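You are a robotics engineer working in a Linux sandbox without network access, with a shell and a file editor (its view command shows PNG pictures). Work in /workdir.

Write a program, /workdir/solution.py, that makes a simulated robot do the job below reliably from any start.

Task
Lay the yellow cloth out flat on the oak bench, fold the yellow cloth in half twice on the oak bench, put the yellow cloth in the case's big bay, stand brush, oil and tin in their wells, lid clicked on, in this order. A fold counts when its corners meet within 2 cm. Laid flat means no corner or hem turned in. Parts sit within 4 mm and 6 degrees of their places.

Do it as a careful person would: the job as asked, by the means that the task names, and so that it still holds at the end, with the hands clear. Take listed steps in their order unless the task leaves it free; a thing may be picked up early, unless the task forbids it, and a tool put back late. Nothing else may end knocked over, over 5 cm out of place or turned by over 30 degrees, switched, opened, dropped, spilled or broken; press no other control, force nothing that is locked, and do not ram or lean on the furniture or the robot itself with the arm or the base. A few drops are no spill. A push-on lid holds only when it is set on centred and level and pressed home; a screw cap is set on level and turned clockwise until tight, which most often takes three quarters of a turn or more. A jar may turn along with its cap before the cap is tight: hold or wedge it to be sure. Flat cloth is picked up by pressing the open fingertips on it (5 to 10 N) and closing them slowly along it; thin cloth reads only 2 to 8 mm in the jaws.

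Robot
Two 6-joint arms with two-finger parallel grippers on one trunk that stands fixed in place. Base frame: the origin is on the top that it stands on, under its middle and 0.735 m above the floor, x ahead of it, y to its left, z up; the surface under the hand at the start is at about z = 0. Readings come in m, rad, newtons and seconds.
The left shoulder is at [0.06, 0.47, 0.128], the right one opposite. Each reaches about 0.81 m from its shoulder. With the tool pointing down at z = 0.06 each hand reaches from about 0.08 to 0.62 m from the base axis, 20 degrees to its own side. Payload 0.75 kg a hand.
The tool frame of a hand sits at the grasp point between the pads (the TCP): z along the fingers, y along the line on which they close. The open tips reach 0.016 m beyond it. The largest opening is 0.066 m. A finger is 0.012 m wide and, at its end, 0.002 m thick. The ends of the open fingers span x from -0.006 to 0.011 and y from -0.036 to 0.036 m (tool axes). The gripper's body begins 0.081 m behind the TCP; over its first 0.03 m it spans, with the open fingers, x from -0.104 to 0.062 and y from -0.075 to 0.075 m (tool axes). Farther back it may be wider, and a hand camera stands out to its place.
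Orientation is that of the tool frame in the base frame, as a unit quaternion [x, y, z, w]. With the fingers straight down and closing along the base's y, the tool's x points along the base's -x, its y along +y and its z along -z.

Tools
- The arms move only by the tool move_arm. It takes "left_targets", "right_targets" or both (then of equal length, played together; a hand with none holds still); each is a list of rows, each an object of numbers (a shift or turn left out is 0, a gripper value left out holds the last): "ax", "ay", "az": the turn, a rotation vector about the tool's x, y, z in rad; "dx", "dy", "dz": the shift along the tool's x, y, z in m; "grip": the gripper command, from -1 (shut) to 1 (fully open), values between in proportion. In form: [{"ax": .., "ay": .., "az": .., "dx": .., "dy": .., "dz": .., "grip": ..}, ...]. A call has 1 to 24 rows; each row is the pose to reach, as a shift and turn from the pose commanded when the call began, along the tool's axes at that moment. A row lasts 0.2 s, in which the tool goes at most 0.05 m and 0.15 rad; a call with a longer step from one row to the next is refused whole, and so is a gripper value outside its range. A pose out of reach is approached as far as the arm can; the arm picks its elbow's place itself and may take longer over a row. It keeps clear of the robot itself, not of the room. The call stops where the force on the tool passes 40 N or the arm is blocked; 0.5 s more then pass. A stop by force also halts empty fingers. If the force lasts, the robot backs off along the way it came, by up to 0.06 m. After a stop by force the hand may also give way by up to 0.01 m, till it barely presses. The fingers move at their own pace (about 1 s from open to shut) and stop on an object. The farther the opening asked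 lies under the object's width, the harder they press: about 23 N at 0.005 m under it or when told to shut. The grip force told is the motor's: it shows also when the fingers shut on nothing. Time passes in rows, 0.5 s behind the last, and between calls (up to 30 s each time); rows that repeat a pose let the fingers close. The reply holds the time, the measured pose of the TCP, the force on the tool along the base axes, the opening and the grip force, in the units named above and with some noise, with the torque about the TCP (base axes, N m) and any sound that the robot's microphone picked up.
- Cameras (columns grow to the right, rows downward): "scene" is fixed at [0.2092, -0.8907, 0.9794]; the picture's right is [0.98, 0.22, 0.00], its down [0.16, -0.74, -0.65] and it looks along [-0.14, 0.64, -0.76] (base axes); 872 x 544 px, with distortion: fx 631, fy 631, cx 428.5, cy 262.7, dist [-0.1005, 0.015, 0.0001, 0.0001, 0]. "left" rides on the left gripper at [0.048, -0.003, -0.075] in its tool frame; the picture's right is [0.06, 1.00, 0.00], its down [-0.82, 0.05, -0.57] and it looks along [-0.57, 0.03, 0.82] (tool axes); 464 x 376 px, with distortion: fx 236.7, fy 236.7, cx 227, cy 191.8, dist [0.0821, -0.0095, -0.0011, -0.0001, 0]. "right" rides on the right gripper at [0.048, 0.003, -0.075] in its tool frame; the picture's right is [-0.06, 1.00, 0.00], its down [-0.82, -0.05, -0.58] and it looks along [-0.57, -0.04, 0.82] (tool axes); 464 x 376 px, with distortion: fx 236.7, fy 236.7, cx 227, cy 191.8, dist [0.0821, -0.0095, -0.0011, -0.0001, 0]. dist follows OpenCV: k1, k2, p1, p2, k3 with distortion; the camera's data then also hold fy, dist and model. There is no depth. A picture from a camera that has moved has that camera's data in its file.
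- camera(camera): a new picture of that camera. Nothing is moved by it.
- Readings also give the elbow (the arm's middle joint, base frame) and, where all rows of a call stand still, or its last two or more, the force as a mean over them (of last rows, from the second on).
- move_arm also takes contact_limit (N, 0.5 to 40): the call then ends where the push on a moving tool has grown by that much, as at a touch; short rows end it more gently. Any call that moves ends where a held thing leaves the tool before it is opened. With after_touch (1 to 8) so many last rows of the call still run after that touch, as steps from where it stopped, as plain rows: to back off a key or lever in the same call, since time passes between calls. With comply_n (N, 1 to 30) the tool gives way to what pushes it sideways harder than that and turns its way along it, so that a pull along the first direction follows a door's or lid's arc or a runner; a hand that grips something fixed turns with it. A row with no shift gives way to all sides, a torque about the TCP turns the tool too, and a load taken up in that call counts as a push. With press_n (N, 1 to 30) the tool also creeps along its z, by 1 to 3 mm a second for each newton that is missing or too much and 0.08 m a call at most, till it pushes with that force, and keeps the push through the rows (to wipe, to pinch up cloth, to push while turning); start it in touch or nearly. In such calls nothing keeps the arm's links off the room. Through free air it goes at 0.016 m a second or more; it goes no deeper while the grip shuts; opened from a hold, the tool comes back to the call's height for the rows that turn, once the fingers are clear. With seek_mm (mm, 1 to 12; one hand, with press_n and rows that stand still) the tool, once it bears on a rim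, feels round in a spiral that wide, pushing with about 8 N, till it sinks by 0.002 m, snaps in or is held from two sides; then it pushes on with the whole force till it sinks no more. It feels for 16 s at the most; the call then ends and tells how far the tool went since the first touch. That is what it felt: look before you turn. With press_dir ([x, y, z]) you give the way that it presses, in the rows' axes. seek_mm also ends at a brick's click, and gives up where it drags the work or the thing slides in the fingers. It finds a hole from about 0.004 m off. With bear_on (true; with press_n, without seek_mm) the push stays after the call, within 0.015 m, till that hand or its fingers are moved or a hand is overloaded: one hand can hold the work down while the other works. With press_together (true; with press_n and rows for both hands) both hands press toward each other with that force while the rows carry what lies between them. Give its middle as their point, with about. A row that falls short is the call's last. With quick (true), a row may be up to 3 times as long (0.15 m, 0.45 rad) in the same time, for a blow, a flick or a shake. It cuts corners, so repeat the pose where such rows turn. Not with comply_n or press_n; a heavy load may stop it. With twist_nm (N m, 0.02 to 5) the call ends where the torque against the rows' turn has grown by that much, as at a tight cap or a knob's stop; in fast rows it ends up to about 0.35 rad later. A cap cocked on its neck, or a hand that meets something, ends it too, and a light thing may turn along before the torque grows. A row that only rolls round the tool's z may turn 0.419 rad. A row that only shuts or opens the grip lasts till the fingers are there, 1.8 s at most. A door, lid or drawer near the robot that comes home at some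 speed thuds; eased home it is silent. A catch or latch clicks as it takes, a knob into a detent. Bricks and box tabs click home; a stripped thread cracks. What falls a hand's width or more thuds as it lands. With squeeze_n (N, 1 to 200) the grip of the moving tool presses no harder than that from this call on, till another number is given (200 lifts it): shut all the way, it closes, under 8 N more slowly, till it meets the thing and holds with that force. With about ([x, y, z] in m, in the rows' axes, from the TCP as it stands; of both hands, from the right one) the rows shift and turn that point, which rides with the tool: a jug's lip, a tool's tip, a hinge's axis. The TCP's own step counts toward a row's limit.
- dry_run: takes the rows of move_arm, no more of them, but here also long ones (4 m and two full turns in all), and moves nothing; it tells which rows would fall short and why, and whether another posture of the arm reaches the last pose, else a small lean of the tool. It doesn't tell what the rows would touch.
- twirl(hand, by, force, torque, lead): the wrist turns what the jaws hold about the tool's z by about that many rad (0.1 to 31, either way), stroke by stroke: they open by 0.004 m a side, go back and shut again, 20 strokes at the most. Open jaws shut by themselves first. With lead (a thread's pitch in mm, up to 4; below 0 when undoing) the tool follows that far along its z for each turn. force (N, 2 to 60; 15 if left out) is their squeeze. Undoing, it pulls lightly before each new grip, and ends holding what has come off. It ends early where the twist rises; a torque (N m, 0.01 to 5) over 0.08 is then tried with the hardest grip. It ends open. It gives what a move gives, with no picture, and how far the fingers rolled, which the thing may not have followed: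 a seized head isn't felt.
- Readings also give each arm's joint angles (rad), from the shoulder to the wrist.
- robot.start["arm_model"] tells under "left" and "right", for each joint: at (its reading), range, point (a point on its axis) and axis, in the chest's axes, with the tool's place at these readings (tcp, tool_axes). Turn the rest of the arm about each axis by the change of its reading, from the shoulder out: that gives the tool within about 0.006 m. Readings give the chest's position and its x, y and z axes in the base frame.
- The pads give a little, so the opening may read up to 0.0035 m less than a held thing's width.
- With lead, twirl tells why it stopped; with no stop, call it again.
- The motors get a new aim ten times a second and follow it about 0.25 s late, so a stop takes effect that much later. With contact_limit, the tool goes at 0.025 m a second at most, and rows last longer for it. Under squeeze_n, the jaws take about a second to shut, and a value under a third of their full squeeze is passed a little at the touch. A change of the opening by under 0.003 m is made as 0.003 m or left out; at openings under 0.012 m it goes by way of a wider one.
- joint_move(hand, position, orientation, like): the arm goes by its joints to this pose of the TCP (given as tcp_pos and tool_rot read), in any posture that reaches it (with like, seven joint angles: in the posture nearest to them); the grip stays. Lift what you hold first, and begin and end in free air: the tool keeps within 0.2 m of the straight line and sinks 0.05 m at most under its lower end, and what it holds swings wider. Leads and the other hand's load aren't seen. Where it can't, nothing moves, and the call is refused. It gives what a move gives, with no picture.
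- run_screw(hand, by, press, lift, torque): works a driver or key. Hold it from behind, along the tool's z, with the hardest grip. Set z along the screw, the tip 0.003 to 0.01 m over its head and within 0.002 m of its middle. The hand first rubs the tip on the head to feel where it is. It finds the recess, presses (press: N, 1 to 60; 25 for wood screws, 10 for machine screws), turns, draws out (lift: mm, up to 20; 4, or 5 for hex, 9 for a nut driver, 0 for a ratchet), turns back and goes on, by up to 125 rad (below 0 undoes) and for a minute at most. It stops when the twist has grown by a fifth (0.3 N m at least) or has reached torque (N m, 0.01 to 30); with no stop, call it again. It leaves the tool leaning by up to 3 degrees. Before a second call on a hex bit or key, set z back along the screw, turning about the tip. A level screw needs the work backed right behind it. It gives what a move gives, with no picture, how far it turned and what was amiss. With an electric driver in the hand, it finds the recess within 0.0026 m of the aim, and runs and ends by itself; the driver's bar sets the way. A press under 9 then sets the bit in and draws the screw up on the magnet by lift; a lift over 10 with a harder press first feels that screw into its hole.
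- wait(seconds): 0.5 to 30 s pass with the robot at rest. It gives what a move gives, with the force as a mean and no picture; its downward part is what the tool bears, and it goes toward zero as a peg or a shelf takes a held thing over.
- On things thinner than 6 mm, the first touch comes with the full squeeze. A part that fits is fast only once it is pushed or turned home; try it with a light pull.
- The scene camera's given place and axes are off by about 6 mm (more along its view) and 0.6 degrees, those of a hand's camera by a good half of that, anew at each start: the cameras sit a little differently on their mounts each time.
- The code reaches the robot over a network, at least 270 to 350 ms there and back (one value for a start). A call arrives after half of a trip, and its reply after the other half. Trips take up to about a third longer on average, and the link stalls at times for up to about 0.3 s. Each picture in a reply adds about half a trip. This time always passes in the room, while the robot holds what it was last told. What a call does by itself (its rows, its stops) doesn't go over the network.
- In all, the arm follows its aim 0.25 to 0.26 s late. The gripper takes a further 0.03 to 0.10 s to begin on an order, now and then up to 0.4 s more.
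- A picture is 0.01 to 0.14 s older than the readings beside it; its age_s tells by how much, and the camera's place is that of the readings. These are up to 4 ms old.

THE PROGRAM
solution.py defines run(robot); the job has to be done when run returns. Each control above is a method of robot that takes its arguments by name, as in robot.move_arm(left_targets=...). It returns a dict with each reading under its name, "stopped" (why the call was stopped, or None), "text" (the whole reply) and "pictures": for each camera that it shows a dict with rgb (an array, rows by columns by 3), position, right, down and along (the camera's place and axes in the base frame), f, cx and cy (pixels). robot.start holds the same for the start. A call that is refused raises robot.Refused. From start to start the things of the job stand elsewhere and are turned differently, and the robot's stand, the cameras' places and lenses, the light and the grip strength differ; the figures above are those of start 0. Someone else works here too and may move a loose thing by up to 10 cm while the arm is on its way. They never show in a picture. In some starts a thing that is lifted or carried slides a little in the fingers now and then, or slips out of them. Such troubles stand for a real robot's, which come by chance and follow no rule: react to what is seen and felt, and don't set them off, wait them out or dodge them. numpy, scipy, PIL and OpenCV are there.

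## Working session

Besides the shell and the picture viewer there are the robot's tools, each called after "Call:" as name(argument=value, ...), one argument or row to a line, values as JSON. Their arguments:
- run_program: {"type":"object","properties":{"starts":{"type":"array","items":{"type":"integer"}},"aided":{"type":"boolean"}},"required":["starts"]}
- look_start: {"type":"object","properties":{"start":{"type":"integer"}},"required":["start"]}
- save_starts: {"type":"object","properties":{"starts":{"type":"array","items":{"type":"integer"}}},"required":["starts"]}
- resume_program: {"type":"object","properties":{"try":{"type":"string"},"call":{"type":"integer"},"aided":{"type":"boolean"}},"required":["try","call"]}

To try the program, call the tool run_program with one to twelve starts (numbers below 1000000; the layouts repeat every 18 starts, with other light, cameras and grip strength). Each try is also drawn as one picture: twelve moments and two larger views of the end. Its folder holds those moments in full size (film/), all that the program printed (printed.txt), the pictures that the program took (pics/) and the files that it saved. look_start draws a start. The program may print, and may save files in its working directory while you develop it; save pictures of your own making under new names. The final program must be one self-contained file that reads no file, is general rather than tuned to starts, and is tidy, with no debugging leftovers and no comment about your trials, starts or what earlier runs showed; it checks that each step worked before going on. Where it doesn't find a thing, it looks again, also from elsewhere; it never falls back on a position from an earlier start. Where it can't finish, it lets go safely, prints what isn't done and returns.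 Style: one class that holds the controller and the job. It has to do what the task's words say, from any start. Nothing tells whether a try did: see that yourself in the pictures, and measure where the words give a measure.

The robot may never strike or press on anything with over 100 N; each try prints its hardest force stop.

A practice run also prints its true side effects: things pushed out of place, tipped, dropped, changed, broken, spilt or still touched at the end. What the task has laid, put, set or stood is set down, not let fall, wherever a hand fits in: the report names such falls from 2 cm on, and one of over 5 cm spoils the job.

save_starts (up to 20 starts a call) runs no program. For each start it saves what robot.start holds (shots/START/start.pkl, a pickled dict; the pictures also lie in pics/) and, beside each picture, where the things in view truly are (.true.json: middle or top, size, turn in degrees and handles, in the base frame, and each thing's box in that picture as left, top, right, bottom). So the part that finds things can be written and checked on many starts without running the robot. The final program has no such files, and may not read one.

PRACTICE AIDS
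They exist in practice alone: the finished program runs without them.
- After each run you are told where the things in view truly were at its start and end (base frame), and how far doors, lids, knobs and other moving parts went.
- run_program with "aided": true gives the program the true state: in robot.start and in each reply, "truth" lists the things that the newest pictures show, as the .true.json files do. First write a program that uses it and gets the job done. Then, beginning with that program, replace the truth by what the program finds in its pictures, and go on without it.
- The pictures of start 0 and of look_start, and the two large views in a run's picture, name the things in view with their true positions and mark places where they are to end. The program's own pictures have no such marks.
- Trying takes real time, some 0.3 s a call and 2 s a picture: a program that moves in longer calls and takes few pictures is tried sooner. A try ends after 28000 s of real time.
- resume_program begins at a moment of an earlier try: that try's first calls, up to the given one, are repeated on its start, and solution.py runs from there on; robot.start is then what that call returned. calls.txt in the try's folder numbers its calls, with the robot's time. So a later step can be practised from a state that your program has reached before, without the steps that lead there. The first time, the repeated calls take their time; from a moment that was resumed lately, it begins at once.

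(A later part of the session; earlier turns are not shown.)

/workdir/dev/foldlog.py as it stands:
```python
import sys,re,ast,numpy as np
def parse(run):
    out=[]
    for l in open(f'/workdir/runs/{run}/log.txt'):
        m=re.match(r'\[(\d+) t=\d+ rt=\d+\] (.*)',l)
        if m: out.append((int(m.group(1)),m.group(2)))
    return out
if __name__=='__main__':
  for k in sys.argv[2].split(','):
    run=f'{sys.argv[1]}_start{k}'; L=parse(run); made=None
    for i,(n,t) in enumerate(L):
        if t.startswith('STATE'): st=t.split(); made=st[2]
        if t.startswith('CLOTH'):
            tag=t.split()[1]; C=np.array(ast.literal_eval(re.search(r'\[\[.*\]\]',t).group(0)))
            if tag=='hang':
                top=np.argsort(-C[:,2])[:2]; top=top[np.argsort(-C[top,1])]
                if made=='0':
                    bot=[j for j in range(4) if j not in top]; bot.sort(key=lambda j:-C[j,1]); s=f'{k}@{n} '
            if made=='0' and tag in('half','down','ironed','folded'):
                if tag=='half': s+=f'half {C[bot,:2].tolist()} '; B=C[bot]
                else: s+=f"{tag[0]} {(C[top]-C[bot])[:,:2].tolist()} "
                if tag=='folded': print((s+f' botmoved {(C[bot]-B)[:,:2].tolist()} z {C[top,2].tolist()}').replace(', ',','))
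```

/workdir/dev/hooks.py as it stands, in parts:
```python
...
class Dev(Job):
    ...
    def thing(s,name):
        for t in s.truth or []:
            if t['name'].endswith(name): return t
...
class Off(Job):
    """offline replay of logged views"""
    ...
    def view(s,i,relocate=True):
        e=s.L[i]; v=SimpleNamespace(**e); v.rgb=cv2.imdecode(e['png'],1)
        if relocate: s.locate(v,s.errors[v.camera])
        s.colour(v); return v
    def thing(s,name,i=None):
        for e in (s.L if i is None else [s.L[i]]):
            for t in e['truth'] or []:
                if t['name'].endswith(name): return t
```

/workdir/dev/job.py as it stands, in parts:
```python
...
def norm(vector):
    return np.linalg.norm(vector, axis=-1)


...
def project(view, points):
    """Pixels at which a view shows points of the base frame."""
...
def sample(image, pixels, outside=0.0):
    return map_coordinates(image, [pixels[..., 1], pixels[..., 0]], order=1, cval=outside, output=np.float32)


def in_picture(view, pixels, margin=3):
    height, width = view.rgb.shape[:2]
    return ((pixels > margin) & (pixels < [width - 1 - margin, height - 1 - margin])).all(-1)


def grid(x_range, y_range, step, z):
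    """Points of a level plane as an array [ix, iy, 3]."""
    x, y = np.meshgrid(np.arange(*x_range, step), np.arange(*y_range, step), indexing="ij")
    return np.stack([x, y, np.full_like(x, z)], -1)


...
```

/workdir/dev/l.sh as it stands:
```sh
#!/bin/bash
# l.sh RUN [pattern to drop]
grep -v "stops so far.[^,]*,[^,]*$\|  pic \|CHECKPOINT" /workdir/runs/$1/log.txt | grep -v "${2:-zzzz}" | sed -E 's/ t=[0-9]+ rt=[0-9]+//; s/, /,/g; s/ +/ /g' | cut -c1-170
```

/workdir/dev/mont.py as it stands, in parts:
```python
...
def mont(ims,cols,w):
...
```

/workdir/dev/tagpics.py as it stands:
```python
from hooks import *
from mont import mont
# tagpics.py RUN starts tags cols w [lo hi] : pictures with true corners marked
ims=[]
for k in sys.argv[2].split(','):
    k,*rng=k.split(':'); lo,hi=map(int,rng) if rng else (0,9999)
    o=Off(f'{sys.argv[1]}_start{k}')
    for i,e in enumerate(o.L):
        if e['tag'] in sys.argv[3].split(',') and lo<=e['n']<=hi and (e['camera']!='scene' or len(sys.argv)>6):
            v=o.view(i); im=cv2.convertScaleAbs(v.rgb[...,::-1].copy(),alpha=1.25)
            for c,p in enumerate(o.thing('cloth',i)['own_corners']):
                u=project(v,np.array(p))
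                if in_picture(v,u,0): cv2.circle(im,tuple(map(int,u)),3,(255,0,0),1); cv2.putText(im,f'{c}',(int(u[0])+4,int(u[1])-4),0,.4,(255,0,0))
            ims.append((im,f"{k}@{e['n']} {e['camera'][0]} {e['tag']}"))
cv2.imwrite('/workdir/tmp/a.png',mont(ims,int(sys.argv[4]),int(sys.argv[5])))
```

View /workdir/tmp/a.png

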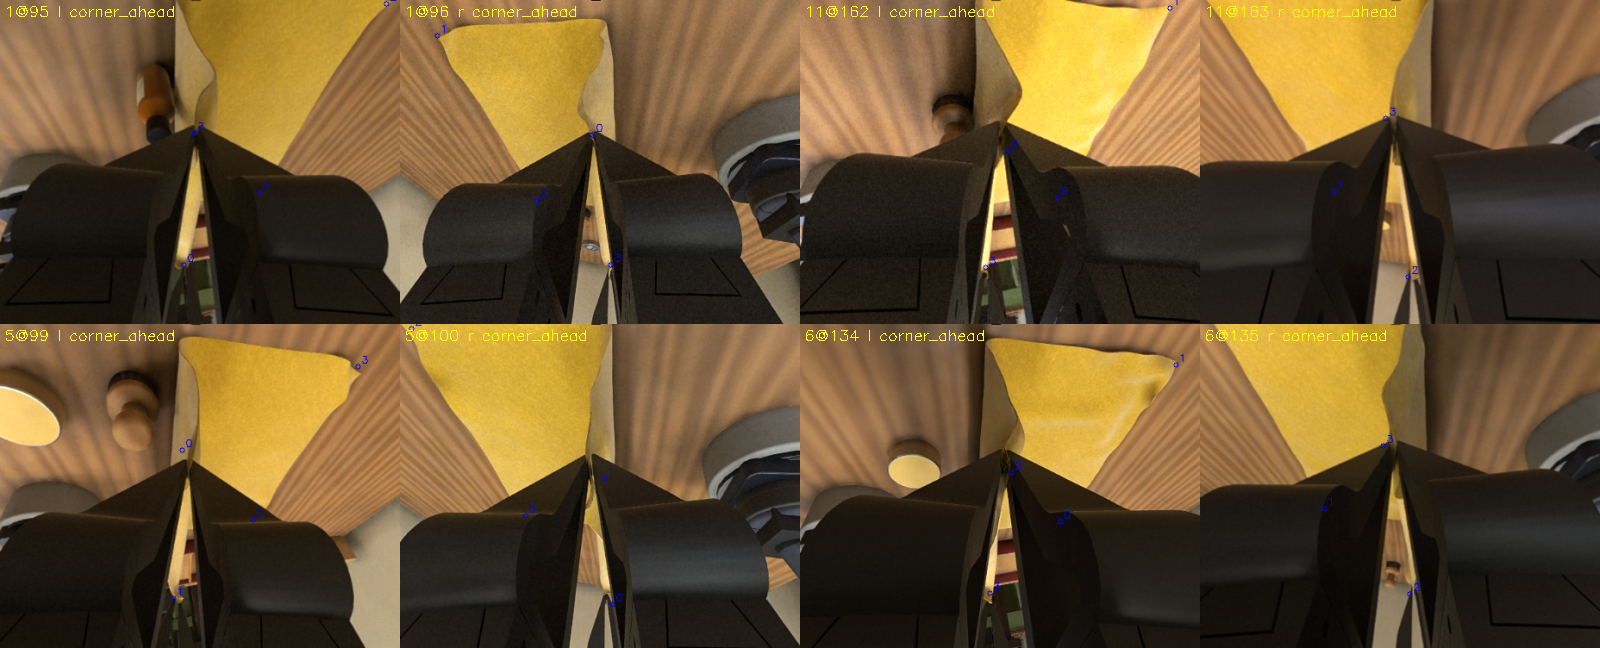

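```bash
cd /workdir/dev; python3 tagpics.py 073 1:90:125,11:155:190,2:88:124,6:130:165 ironed,look_down 4 400
```

```text
(no output)
```

View /workdir/tmp/a.png

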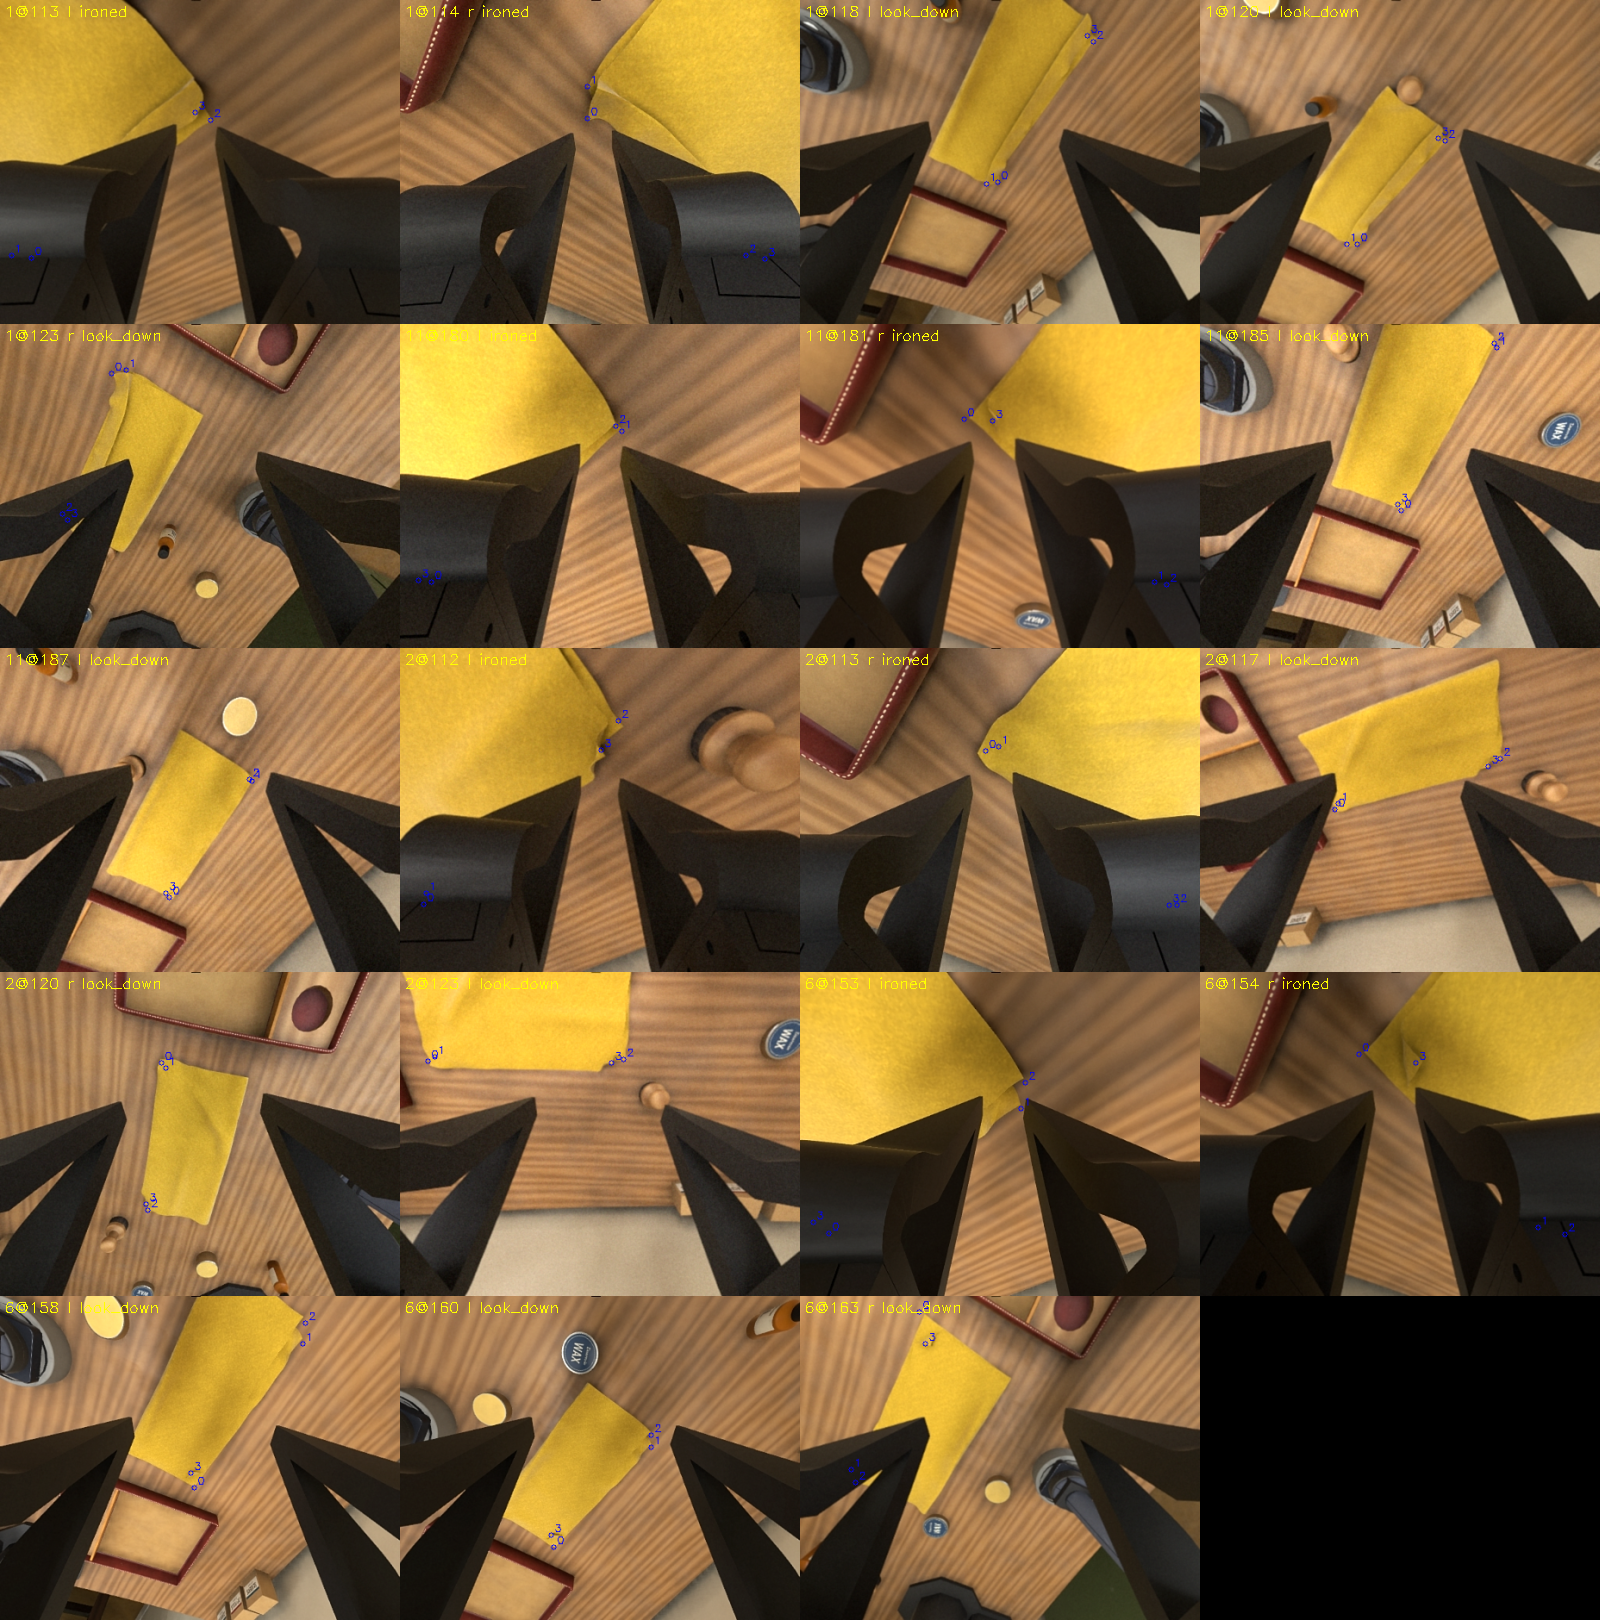

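```bash
cd /workdir/dev; cat > cmp.py <<'E'
import sys,re,ast,glob,numpy as np
from itertools import combinations
from foldlog import parse
P=lambda t:np.array(ast.literal_eval(re.search(r'\[\[.*\]\]',t).group(0)))
f=lambda a:str(np.round(a).astype(int).tolist()).replace(' ','')
for d in sorted(glob.glob(f'/workdir/runs/{sys.argv[1]}_start*')):
    out=[]; last=None; folded=False
    for n,t in parse(d.split('/')[-1]):
        if t.startswith('CLOTH') and t.split()[1] in('folded','down'): folded=True
        if t.startswith('CLOTH survey'):
            C=P(t); op=float(t.split()[-2])
            if folded and last is not None:
                if last>.85:
                    pr=sorted(sorted(combinations(range(4),2),key=lambda p:np.linalg.norm(C[p[0]]-C[p[1]]))[:2],key=lambda p:-C[p[0],1])
                    out.append(f'@{n} F1 {op} '+' '.join(f(C[max(p,key=lambda k:C[k,2])]-C[min(p,key=lambda k:C[k,2])]) for p in pr))
                else: out.append(f'@{n} F2 {op} '+f(C-np.r_[C.mean(0)[:2],0]))
            last=op; folded=False
    print(d.split('start')[1],' | '.join(out))
E
for r in 040 052 073; do echo == $r; python3 cmp.py $r; done
```

```text
== 040
13 @120 F1 0.5 [-11,4,7] [4,14,5] | @329 F1 0.51 [8,2,4] [-4,13,10] | @354 F2 0.25 [[3,-1,11],[4,1,1],[-6,1,4],[-2,0,21]]
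14 @124 F1 0.48 [-3,3,9] [-15,6,1]
15 @136 F1 0.5 [-6,6,9] [-3,10,13] | @162 F2 0.26 [[8,0,1],[-6,-4,3],[-4,0,19],[0,3,1]]
2 @130 F1 0.51 [-10,7,5] [3,14,8]
20 @129 F1 0.51 [-13,12,7] [6,18,3] | @157 F2 0.26 [[27,30,7],[-77,-90,6],[29,18,1],[21,42,1]]
21 @311 F1 0.5 [0,0,0] [-8,7,1]
22 @204 F1 0.51 [-6,15,8] [-1,13,13] | @229 F2 0.26 [[10,-14,4],[-2,4,1],[-2,4,12],[-8,7,12]]
3 @179 F1 0.5 [-9,9,13] [8,10,5]
4 @231 F1 0.5 [2,42,10] [0,0,0]
7 @87 F1 0.5 [-5,7,12] [0,0,0]
== 052
1 
11 
12 @277 F1 0.49 [-6,5,4] [5,-7,1] | @308 F2 0.29 [[28,-31,1],[-8,17,12],[-1,10,2],[-18,4,7]]
13 @263 F1 0.5 [-1,6,3] [5,5,7] | @295 F2 0.28 [[23,-14,10],[-20,-18,2],[-6,16,9],[3,15,6]] | @512 F1 0.5 [-21,-7,10] [0,0,11]
14 @187 F1 0.48 [-2,7,6] [-3,12,1]
2 @377 F1 0.52 [15,-13,8] [-26,-3,16]
3 @185 F1 0.51 [-21,-1,3] [1,-4,3] | @218 F2 0.27 [[2,-5,13],[-11,12,1],[9,2,6],[1,-10,11]]
4 @457 F1 0.5 [-3,-11,1] [-9,9,7]
5 
6 @518 F1 0.47 [7,15,1] [-6,3,17]
== 073
0 
1 @123 F1 0.46 [-17,-2,12] [18,15,2]
10 @124 F1 0.51 [-35,9,9] [-20,-16,4] | @335 F1 0.49 [-2,-18,10] [-12,-24,12]
11 @187 F1 0.52 [-9,0,8] [-16,15,10] | @226 F2 0.25 [[48,-24,2],[-96,89,34],[15,-54,32],[32,-12,10]]
16 @195 F1 0.5 [0,0,0] [8,19,10]
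17 
2 @123 F1 0.5 [5,-22,8] [7,-7,9] | @162 F2 0.27 [[-1,-8,4],[-9,2,1],[1,3,12],[8,4,2]]
5 @128 F1 0.51 [0,0,0] [-26,-8,5] | @167 F2 0.27 [[18,-48,2],[-2,-15,3],[26,-13,4],[-42,75,8]]
6 @163 F1 0.52 [-18,18,9] [-24,34,10]
7 
8 
9 
```

```bash
cd /workdir/dev; sed -n '/def plan_fold/,/def count_folds/p' parts_052/45_fold.py; grep -n "FOLD\|HANG\|SCOOP" parts_052/00_head.py
```

```text
79:FOLDS = (SimpleNamespace(layers=1, span=0.278, back=(0.145, 0.11), width=0.305, looking=1.35, inset=(0.025, 0.006)),
```

```bash
cd /workdir/dev; ls parts_052; sed -n 72,86p parts_052/00_head.py; sed -n '/def plan_fold/,/def count_folds/p' parts_052/4*; sed -n '/def let_go_flat/,/def pair/p;/def iron/,/def /p' parts_052/40*
```

```text
00_head.py
10_motion.py
20_calib.py
30_cloth_see.py
40_cloth_do.py
45_fold.py
50_things_see.py
60_things_do.py
90_work.py
# Hand positions (x, z) that lay hanging cloth down toward the robot and away from it; the hem is dragged straight first.
LAY_NEAR = ((0.55, 0.335), (0.52, 0.3), (0.39, 0.25), (0.31, 0.19), (0.22, 0.09), (0.17, 0.025), (0.145, 0.011))
LAY_FAR = ((0.11, 0.335), (0.125, 0.3), (0.25, 0.252), (0.32, 0.19), (0.405, 0.09), (0.45, 0.025), (0.475, 0.011))
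CORNER_SPOTS = ((0.004, 0.004), (0.016, 0.012))  # where a released corner is pressed flat, forward and outward of the pinch
# The folds: layers held, distance between the hands, where they turn back, the cloth's width, and how far the left hand ends
# behind and to the right of the corner beneath. The first fold leaves the upper layer a little to the left, because as the
# outer layer of the second fold it comes to lie short.
FOLDS = (SimpleNamespace(layers=1, span=0.278, back=(0.145, 0.11), width=0.305, looking=1.35, inset=(0.025, 0.006)),
         SimpleNamespace(layers=2, span=0.114, back=(0.15, -0.035), width=0.15, looking=0.8, inset=(0.042, 0.015)))


class Unfinished(Exception):
    """A step could not be done."""


    def let_go_flat(self, layers, forward, spots):
        """Let go of an edge that lies toward `forward`, and press out the arches which the pinches leave in it.

        `spots` are where the shut fingertips press, forward and outward of where they held it.
        """
        grips = {hand: self.pose(hand) for hand in HANDS}
        across = unit(grips["left"][0] - grips["right"][0])[:2]

        def visit(stops, **options):
            self.move({hand: [(at(tip[:2] + ahead * forward + side * out * across, self.floor[hand] + z), rotation, opening)
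                              for ahead, out, z, opening in stops]
                       for (hand, (tip, rotation)), side in zip(grips.items(), (1, -1))}, **options)

        stack = LAYER * layers
        visit([(0.0, 0.0, stack + 0.005, 0.016)] * 2 + [(0.012, 0.0, stack + 0.012, 0.016), (0.024, 0.0, stack + 0.03, 0.016),
                                                      (0.02, 0.0, 0.055, 0.016)], step=0.008)
        self.C("released")
        visit([(*spots[0], 0.055, 0.0)] * 2)
        for spot in spots:
            visit([(*spot, z, 0.0) for z in (stack + 0.018, stack + 0.006, stack / 2 - 0.004, stack / 2 - 0.004, stack + 0.018)],
                  step=0.008, free=False)
            self.C("ironed")
        visit([(*spots[-1], 0.09, 0.02)])

    def pair(self, middle, span, z, yaws, angle=np.pi / 2, lean=(0.0, 0.0)):
```

```bash
cd /workdir/dev; sed -n 1,95p parts_052/45_fold.py
```

```text
    # ------------------------------------------------------------------ folding

    def plan_first_fold(self, box):
        """How the hands take the two far corners of the flat cloth, or None."""
        ends = [box.tips[np.argmax(box.tips @ [1, side])] for side in (1, -1)]
        inward = heading(ends[0] - ends[1]) + np.pi / 2
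        plans = [(0.8 * (left + right), self.plan_bites([cloth_tip(ends[0], inward + np.pi / 4 + left),
                                                         cloth_tip(ends[1], inward - np.pi / 4 - right)], (1, -1)))
                 for left, right in product((0.0, 0.25, 0.5), repeat=2)]
        return min((plan for plan in plans if plan[1]), key=lambda plan: plan[0] + plan[1].cost, default=(0, None))[1]

    def plan_second_fold(self, box):
        """How the hands take the right end of the folded strip, at its open corners and at its fold; or None."""
        far, near = (np.argmax(box.tips @ way) for way in ([1, -1], [-1, -1]))
        inward = heading(box.corners[far] - box.corners[near]) + np.pi / 2
        plans = [(0.8 * (left + right), self.plan_bites([cloth_tip(box.tips[far], inward + 0.65 + left, layers=2),
                                                         cloth_tip(box.tips[near], inward - 0.7 + right, layers=2)], (1, -1)))
                 for left, right in product((0.0, 0.2), (0.0, 0.25))]
        return min((plan for plan in plans if plan[1]), key=lambda plan: plan[0] + plan[1].cost, default=(0, None))[1]

    def corner_ahead(self, view, side, line, z):
        """The left (`side` 1) or right (-1) corner of the cloth that lies on the bench beyond x = `line`, or None."""
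        cloth = self.map_cloth([view], z)
        if cloth is None or (cloth.outline[:, 0] > line).sum() < 30:
            return None
        reach = np.where(cloth.outline[:, 0] > line, cloth.outline @ [1.0, side], -np.inf)
        corner = cloth.outline[reach.argmax()]
        around = project(view, edge_ring(at(corner, z), 0.006, 12)[0])
        seen = in_picture(view, around).all() and sample(view.robot, around).max() < 0.5
        angle = tip_angles(cloth.outline, 14)[reach.argmax()]
        self.note("corner", view.camera, side, corner, seen, angle)
        return corner if seen and angle < 2.5 else None

    def lay_lower_half(self, fold, yaws):
        """Draw the hanging cloth backwards over the bench; returns its trailing corners if they lie well."""
        looking = {"left": -fold.looking, "right": fold.looking}
        stages = [(0.37, 0.34, 0.0), (0.32, 0.3, 0.0), (0.25, 0.27, 0.0), (0.18, 0.25, 0.3), (0.09, 0.205, 0.7),
                  (0.0, 0.15, 1.0), (0.035, 0.14, 1.0)]
        self.move_pair(*[self.pair(np.add(fold.back, [x, 0.0]), fold.span, z,
                                   {hand: yaws[hand] + share * (looking[hand] - yaws[hand]) for hand in HANDS},
                                   lean=np.array([0.2 * share, 0.0])) for x, z, share in stages], step=0.02)
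        self.call("wait", seconds=0.5)
        views = [self.look(hand) for hand in HANDS]
        self.gaps('half')
        sighted = [[self.corner_ahead(view, side, fold.back[0] + 0.1, LAYER * fold.layers) for view in views[::side]]
                   for side in (1, -1)]
        for left, right in product(*sighted):
            if left is not None and right is not None and abs(norm(left - right) - fold.width) < 0.025:
                return np.array([left, right])
        return None

    def took_all(self, bites):
        """Raise the pinched edge to see that no layer stays on the bench; if one does, put the edge back."""
        left, right = bites.left, bites.right
        middle, yaws = (left.grip + right.grip) / 2, {"left": left.yaw, "right": right.yaw}
        span, angle = norm(left.grip - right.grip), heading(left.grip - right.grip)
        inward = along(angle + np.pi / 2)
        self.move_pair(self.pair(middle + 0.025 * inward, span, 0.06, yaws, angle), step=0.015)
        self.C("raised")
        if self.holds_cloth(*HANDS) and not self.left_behind("left", left) and not self.left_behind("right", right):
            return True
        self.move_pair(*[self.pair(middle, span, z, yaws, angle) for z in (0.03, 0.012)], step=0.015)
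        self.let_go_flat(left.layers, -inward, CORNER_SPOTS)
        return False

    def fold(self, fold, bites):
        """Hang the cloth from an edge, lay its lower half down backwards and its upper half forwards onto it.

        Returns the corners beneath, which the held ones were put on, or None.
        """
        if not self.take(bites):
            return None
        if fold.layers > 1 and not self.took_all(bites):
            return None
        swing = wrap(np.pi / 2 - heading(bites.left.grip - bites.right.grip))
        yaws = {"left": bites.left.yaw + swing, "right": bites.right.yaw + swing}
        self.hang(bites, np.add(fold.back, [0.3, 0.0]), fold.span, yaws)
        self.gaps('hang')
        for tries_left in (2, 1, 0):
            corners = self.lay_lower_half(fold, yaws)
            if corners is not None or not tries_left or not self.holds_cloth(*HANDS):
                break
            self.move_pair(*[self.pair(np.add(fold.back, [x, 0.0]), fold.span, z, yaws) for x, z in ((0.12, 0.28), (0.25, 0.35))])
        if corners is None or not self.holds_cloth(*HANDS):
            self.move_pair(self.pair(np.add(fold.back, [0.0, 0.0]), fold.span, 0.012, yaws), step=0.02)
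            self.let_go(*HANDS)
            return None
        angle = heading(corners[0] - corners[1])
        forward = along(angle - np.pi / 2)
        start = np.add(fold.back, [0.035, 0.0])
        target = corners[0] - fold.inset[0] * forward - (fold.inset[1] + fold.span / 2) * along(angle)
        turned = {hand: yaw + angle - np.pi / 2 for hand, yaw in yaws.items()}
        self.move_pair(*[self.pair(start + share * (target - start), fold.span, z, turned,
                                   np.pi / 2 + min(1, 2 * share) * (angle - np.pi / 2))
                         for share, z in ((0.35, 0.125), (0.6, 0.1), (0.82, 0.06), (0.96, 0.03))], step=0.02)
```

```bash
cd /workdir/dev; cat > crop.py <<'E'
from hooks import *
from mont import mont
# crop.py RUN start:call,... cols w : rectified top view from the survey that ended at that call, contrast raised
ims=[]
for k in sys.argv[2].split(','):
    k,n=k.split(':'); o=Off(f'{sys.argv[1]}_start{k}')
    m=[m for m in o.maps if len(m['views']) and o.L[m['views'][-1]]['n']==int(n)][0]; T=m['truth']; c=T[:,:2].mean(0) if 0 else np.array(o.thing('cloth',m['views'][-1])['centre'][:2])
    r=float(sys.argv[5]) if len(sys.argv)>5 else .19
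    G=grid((c[0]-r,c[0]+r),(c[1]-r,c[1]+r),r/250,.005)[::-1,::-1]; best=None
    for i in m['views']:
        v=o.view(i)
        if v.camera=='scene' and len(m['views'])>1: continue
        u=project(v,G).astype(np.float32); ok=in_picture(v,u)&(sample(v.robot,u)<.5); im=cv2.remap(v.rgb[...,::-1].copy(),u[...,0],u[...,1],cv2.INTER_CUBIC)
        y=(sample(v.yellowness-v.redness,u)>.34)&ok
        if best is None or y.sum()>best[0]: best=(y.sum(),im,y)
    _,im,y=best; g=im.astype(np.float32).sum(2); g0=np.median(g[y]); hi=np.clip(150+(g/g0-1)*700,0,255).astype(np.uint8)
    im=np.where(y[...,None],hi[...,None],im).copy()
    for j,p in enumerate(T): q=((c+r-p[:2])/(r/250))[::-1].astype(int); cv2.circle(im,tuple(map(int,q)),3,(0,0,255),1); cv2.putText(im,f'{j}',(int(q[0])+4,int(q[1])-4),0,.45,(0,0,255))
    ims.append((im,f'{k}@{n}'))
cv2.imwrite('/workdir/tmp/a.png',mont(ims,int(sys.argv[3]),int(sys.argv[4])))
E
python3 crop.py 073 1:123,10:124,10:335,11:187,16:195,2:123,5:128,6:163,2:162,5:167,11:226,9:163 4 480
```

```text
(no output)
```

View /workdir/tmp/a.png

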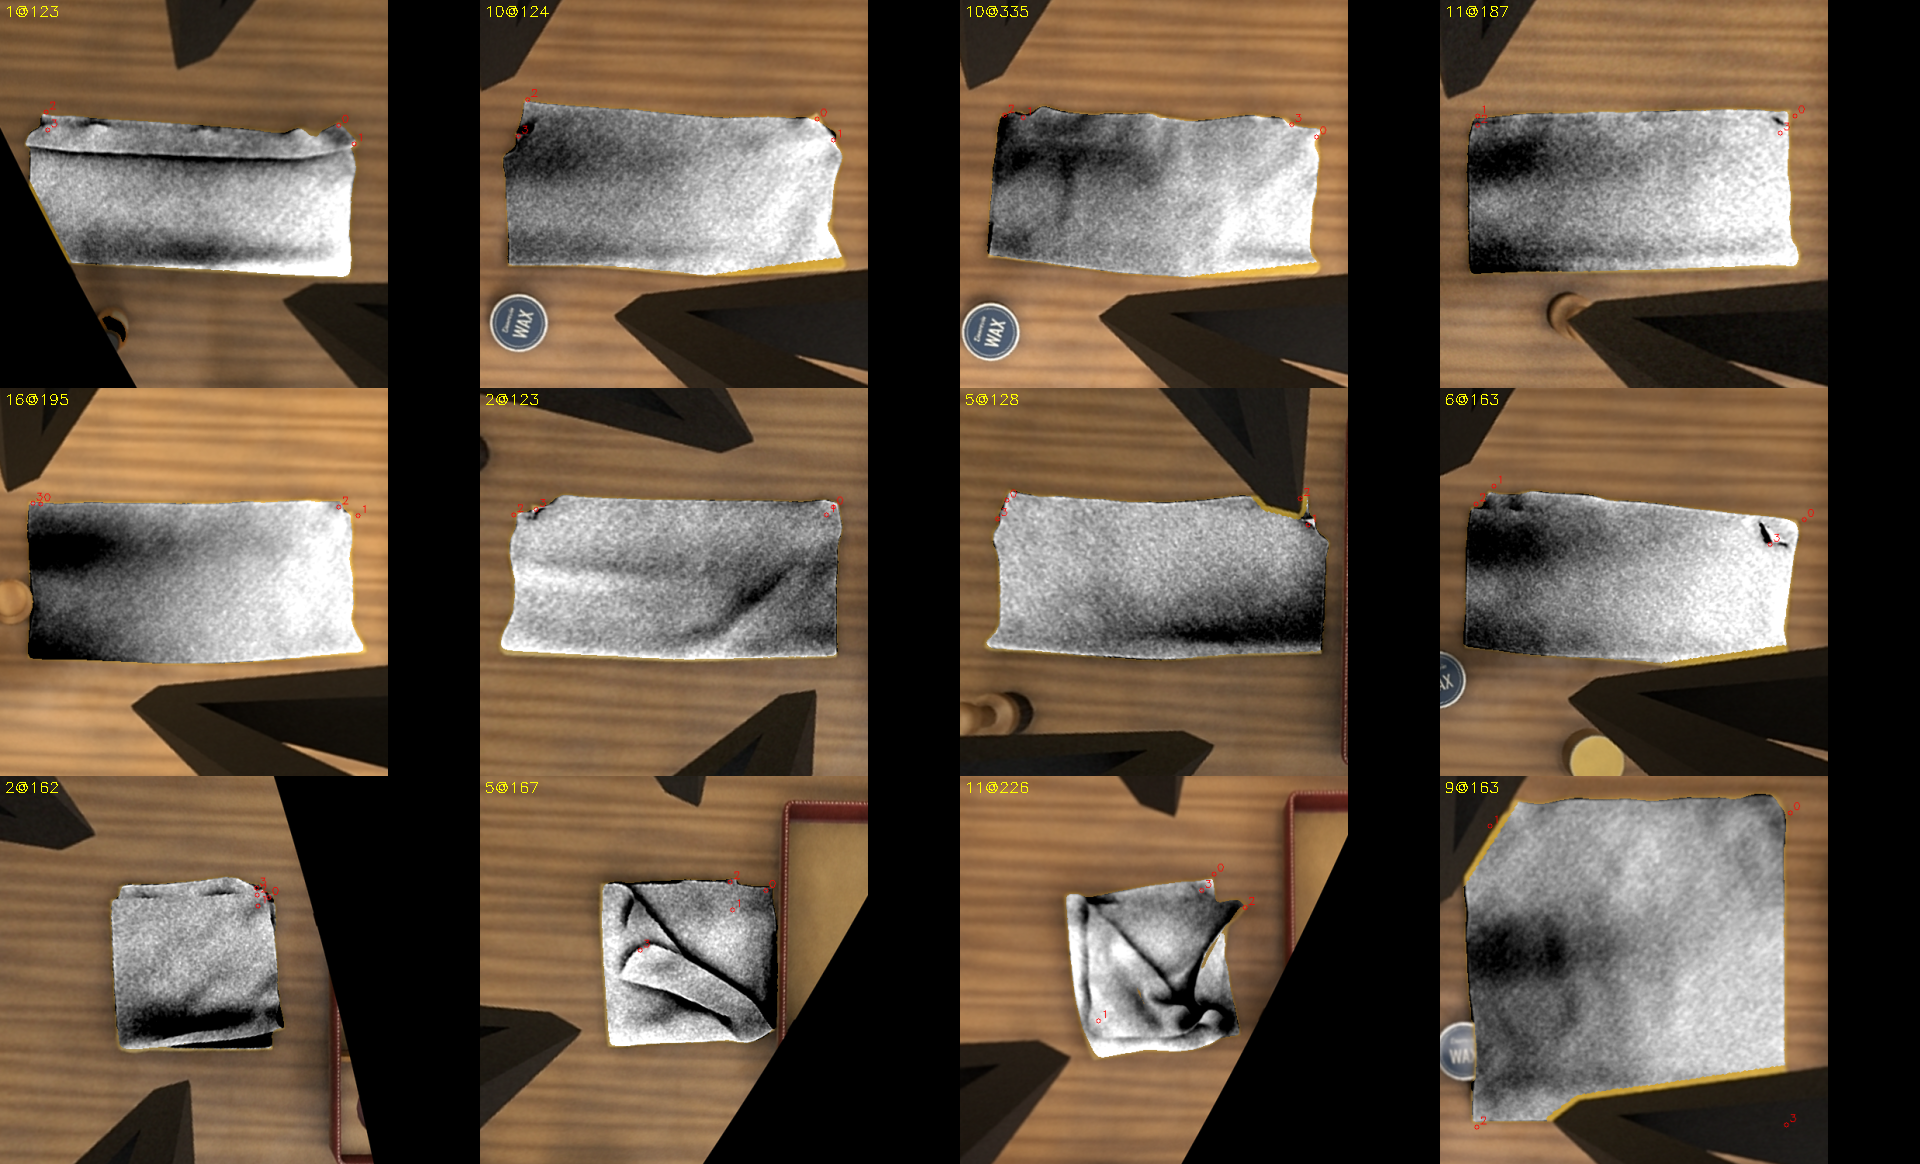

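```bash
cd /workdir/dev; ./l.sh 073_start11 | awk -F'[][]' '$2>=187 && $2<=226' | grep -v "GAPS\|ironed" | cut -c1-150 | head -32; ./l.sh 073_start5 | awk -F'[][]' '$2>=128 && $2<=145' | grep -v "GAPS\|ironed" | cut -c1-150; ./l.sh 073_start2 | awk -F'[][]' '$2>=123 && $2<=162' | grep -v "GAPS" | cut -c1-150
```

```text
[187] CLOTH survey [[329,-117,2],[329,194,1],[320,194,9],[313,-102,12]] 0.52 0.013
[187] STATE seen 1 made 1 area 0.0483 open 0.52 ([318,154,314,153],4,[4,1,3,8],[2.0,2.0,1.9,2.0])
[187] PLAN [(-0.77,0.0,-2.34),(3.94,-0.6,-0.77)]
[189] sighted left [ 1. -3.]
[191] closed left [0.3033 0.1735 0.0043] off [-13.3 -12.5 -5. ] F [-0.9,3.8,7.0] open 0.0017 26.0
[192] pinch left [0.3243 0.1939] yaw -0.77 tilt 0.0 True 0.0017
[196] sighted right [-4. 3.]
[198] closed right [0.1919 0.1846 0.0104] off [ 11.3 -10.3 1.1] F [-1.6,14.2,10.9] open 0.002 26.1
[199] pinch right [0.1726 0.2026] yaw 3.94 tilt -0.6 True 0.002
[199] CLOTH taken [[325,-109,2],[308,167,16],[306,169,28],[310,-94,12]] 0.48 0.028
[200] CLOTH carry [0.311 0.118 0.074] [0.191 0.112 0.063] [[327,-114,2],[313,119,71],[318,117,83],[312,-99,12]] 0.39 0.086
[201] CLOTH carry [0.311 0.057 0.119] [0.192 0.054 0.123] [[329,-110,2],[183,88,3],[325,57,126],[313,-96,12]] 0.33 0.136
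[202] corner left [ 0.2919 -0.1025] [-0.041 0.008] False 1.38
[203] corner right [ 0.1736 -0.1295] [-0.005 -0.013] True 1.8
[204] CLOTH carry [0.306 0.042 0.121] [0.188 0.041 0.116] [[330,-107,2],[175,79,2],[315,39,131],[313,-93,12]] 0.32 0.135
[205] CLOTH carry [ 0.307 -0.001 0.11 ] [ 0.19 -0.002 0.111] [[330,-107,2],[176,53,3],[315,-3,120],[313,-94,12]] 0.29 0.123
[206] CLOTH carry [ 0.307 -0.034 0.084] [ 0.189 -0.036 0.095] [[330,-107,2],[174,52,9],[313,-36,94],[313,-94,12]] 0.28 0.103
[207] CLOTH carry [ 0.307 -0.063 0.067] [ 0.189 -0.064 0.064] [[330,-107,2],[180,41,18],[313,-64,77],[313,-94,12]] 0.26 0.08
[208] CLOTH carry [ 0.309 -0.089 0.035] [ 0.19 -0.092 0.034] [[330,-107,2],[183,18,30],[314,-89,46],[313,-94,12]] 0.24 0.049
[209] CLOTH carry [ 0.309 -0.098 0.021] [ 0.19 -0.097 0.019] [[330,-107,1],[184,14,30],[315,-97,31],[313,-93,11]] 0.24 0.035
[211] CLOTH down [[330,-107,1],[184,14,31],[315,-95,25],[311,-92,8]] 0.24 0.034
[211] left [ 0.3086 -0.0949 0.014 ] off [-0.9 0.8 -3. ] F [-4.8,5.4,-3.8] open 0.0013 26.0
[211] right [ 0.1903 -0.0975 0.0174] off [0.5 0.3 0.4] F [1.4,-4.1,4.1] open 0.002 26.1
[214] CLOTH opened [[330,-107,2],[185,18,31],[297,-136,33],[314,-94,10]] 0.25 0.034
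[215] CLOTH released [[330,-107,2],[185,18,31],[297,-136,33],[314,-94,10]] 0.25 0.034
[222] CLOTH folded [[330,-106,2],[186,7,34],[297,-136,32],[314,-94,10]] 0.25 0.034
[226] CLOTH survey [[330,-106,2],[186,7,34],[297,-136,32],[314,-94,10]] 0.25 0.034
[226] STATE seen None made 2 area 0.0236 open 0.25 ([149,160,150,156],24,[11,7,5,3],[2.3,1.8,1.2,1.8])
[226] FORCED
[128] CLOTH survey [[339,146,9],[315,-149,10],[341,-141,5],[321,155,9]] 0.51 0.017
[128] STATE seen None made 1 area 0.048 open 0.51 ([150,321,155,318],16,[3,20,11,9],[1.8,1.8,2.1,2.0])
[128] FORCED
[128] PLAN [(-0.78,0.0,-2.35),(3.93,-0.4,-0.78)]
[130] sighted left [ 9. -4.]
[132] closed left [ 0.3287 0.124 -0.0007] off [-11.7 -7.4 -10. ] F [-0.2,4.2,11.6] open 0.0025 3.3
[133] pinch left [0.3481 0.1393] yaw -0.78 tilt 0.0 True 0.0016
[137] sighted right [11. 10.]
[139] closed right [0.2254 0.1418 0.0073] off [ 12.7 -12.3 -2. ] F [0.8,14.5,10.2] open 0.0021 25.4
[140] pinch right [0.2049 0.1618] yaw 3.93 tilt -0.4 True 0.0021
[140] CLOTH taken [[326,120,36],[316,-138,10],[339,-135,4],[322,159,10]] 0.49 0.036
[141] CLOTH carry [0.335 0.07 0.074] [0.222 0.069 0.071] [[332,74,97],[317,-140,10],[340,-137,5],[272,137,10]] 0.42 0.097
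[142] CLOTH carry [0.32 0.002 0.119] [0.207 0.002 0.118] [[322,10,140],[317,-139,10],[340,-136,4],[223,63,15]] 0.31 0.14
[143] corner left [ 0.3034 -0.1519] [-0.036 0.013] False 1.17
[144] corner right [ 0.1938 -0.1646] [ 0.004 -0.001] True 1.49
[145] CLOTH carry [ 0.323 -0.001 0.116] [ 0.21 -0.002 0.119] [[320,4,138],[317,-139,10],[340,-135,4],[261,58,26]] 0.3 0.138
[123] CLOTH survey [[333,-123,11],[326,-116,2],[326,190,2],[331,168,10]] 0.5 0.018
[123] STATE seen None made 1 area 0.0481 open 0.5 ([153,321,152,316],15,[3,4,16,2],[2.0,2.2,1.8,2.0])
[123] FORCED
[123] PLAN [(-0.8,0.0,-2.37),(3.92,-0.6,-0.8)]
[125] sighted left [4. 1.]
[127] closed left [0.3103 0.1692 0.0051] off [-11.8 -12. -4.2] F [0.4,3.3,7.7] open 0.0022 20.3
[128] pinch left [0.33 0.1888] yaw -0.8 tilt 0.0 True 0.002
[132] sighted right [6. 1.]
[134] closed right [0.2152 0.175 0.0115] off [ 9.1 -10.7 2.2] F [0.7,14.8,10.9] open 0.002 19.9
[135] pinch right [0.1984 0.1935] yaw 3.92 tilt -0.6 True 0.002
[135] CLOTH taken [[329,-115,11],[322,-108,2],[305,167,19],[318,152,28]] 0.47 0.028
[136] CLOTH carry [0.312 0.109 0.075] [0.217 0.108 0.067] [[329,-118,11],[322,-110,3],[308,111,76],[327,101,81]] 0.38 0.083
[137] CLOTH carry [0.32 0.039 0.12 ] [0.223 0.038 0.121] [[329,-118,11],[322,-111,3],[317,39,123],[340,38,120]] 0.3 0.13
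[138] corner left [ 0.3318 -0.1169] [-0.007 0.012] False 1.64
[139] corner right [ 0.1874 -0.1356] [ 0.001 -0.012] False 0.95
[140] CLOTH carry [0.321 0.037 0.12 ] [0.224 0.038 0.121] [[329,-118,11],[322,-111,3],[317,36,123],[340,35,122]] 0.3 0.133
[141] CLOTH carry [ 0.321 -0.008 0.111] [ 0.223 -0.005 0.111] [[329,-118,11],[322,-111,2],[316,-12,112],[336,-1,119]] 0.28 0.13
[142] CLOTH carry [ 0.321 -0.038 0.089] [ 0.221 -0.039 0.093] [[329,-118,11],[322,-111,3],[317,-43,90],[336,-28,95]] 0.26 0.109
[143] CLOTH carry [ 0.321 -0.067 0.062] [ 0.221 -0.063 0.064] [[329,-118,11],[322,-111,3],[317,-72,63],[335,-56,67]] 0.26 0.08
[144] CLOTH carry [ 0.321 -0.094 0.035] [ 0.22 -0.094 0.033] [[330,-119,11],[322,-111,3],[316,-99,37],[334,-83,40]] 0.25 0.05
[145] CLOTH carry [ 0.322 -0.102 0.016] [ 0.222 -0.1 0.018] [[328,-116,17],[322,-111,4],[317,-107,17],[335,-91,21]] 0.25 0.031
[147] CLOTH down [[330,-119,12],[322,-110,4],[315,-105,19],[333,-89,23]] 0.24 0.032
[147] left [ 0.3196 -0.0997 0.017 ] off [-1.2 1.2 0. ] F [4.2,-10.7,-1.8] open 0.002 20.0
[147] right [ 0.2214 -0.1004 0.0172] off [ 0.1 -0.4 0.2] F [0.3,0.9,4.2] open 0.002 20.0
[150] CLOTH opened [[331,-120,3],[323,-111,1],[328,-111,15],[341,-108,11]] 0.26 0.027
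[151] CLOTH released [[331,-120,3],[323,-111,1],[328,-110,15],[341,-108,11]] 0.26 0.027
[153] CLOTH ironed [[331,-121,3],[323,-111,1],[330,-111,15],[342,-109,9]] 0.27 0.027
[154] CLOTH ironed [[331,-121,4],[323,-111,1],[332,-111,12],[341,-110,3]] 0.26 0.027
[155] CLOTH ironed [[331,-121,4],[323,-111,1],[333,-110,12],[340,-109,2]] 0.27 0.027
[158] CLOTH folded [[331,-121,4],[323,-111,1],[333,-110,12],[340,-109,2]] 0.27 0.027
[162] CLOTH survey [[331,-121,4],[323,-111,1],[333,-110,12],[340,-109,2]] 0.27 0.027
[162] STATE seen 2 made 2 area 0.0252 open 0.27 ([160,169,158,156],8,[4,11,15,11],[2.0,1.8,2.6,2.2])
```

```bash
cd /workdir/dev; python3 tagpics.py 073 11:187:202,5:128:143,2:123:138 sight_tip,corner_ahead 4 440
```

```text
(no output)
```

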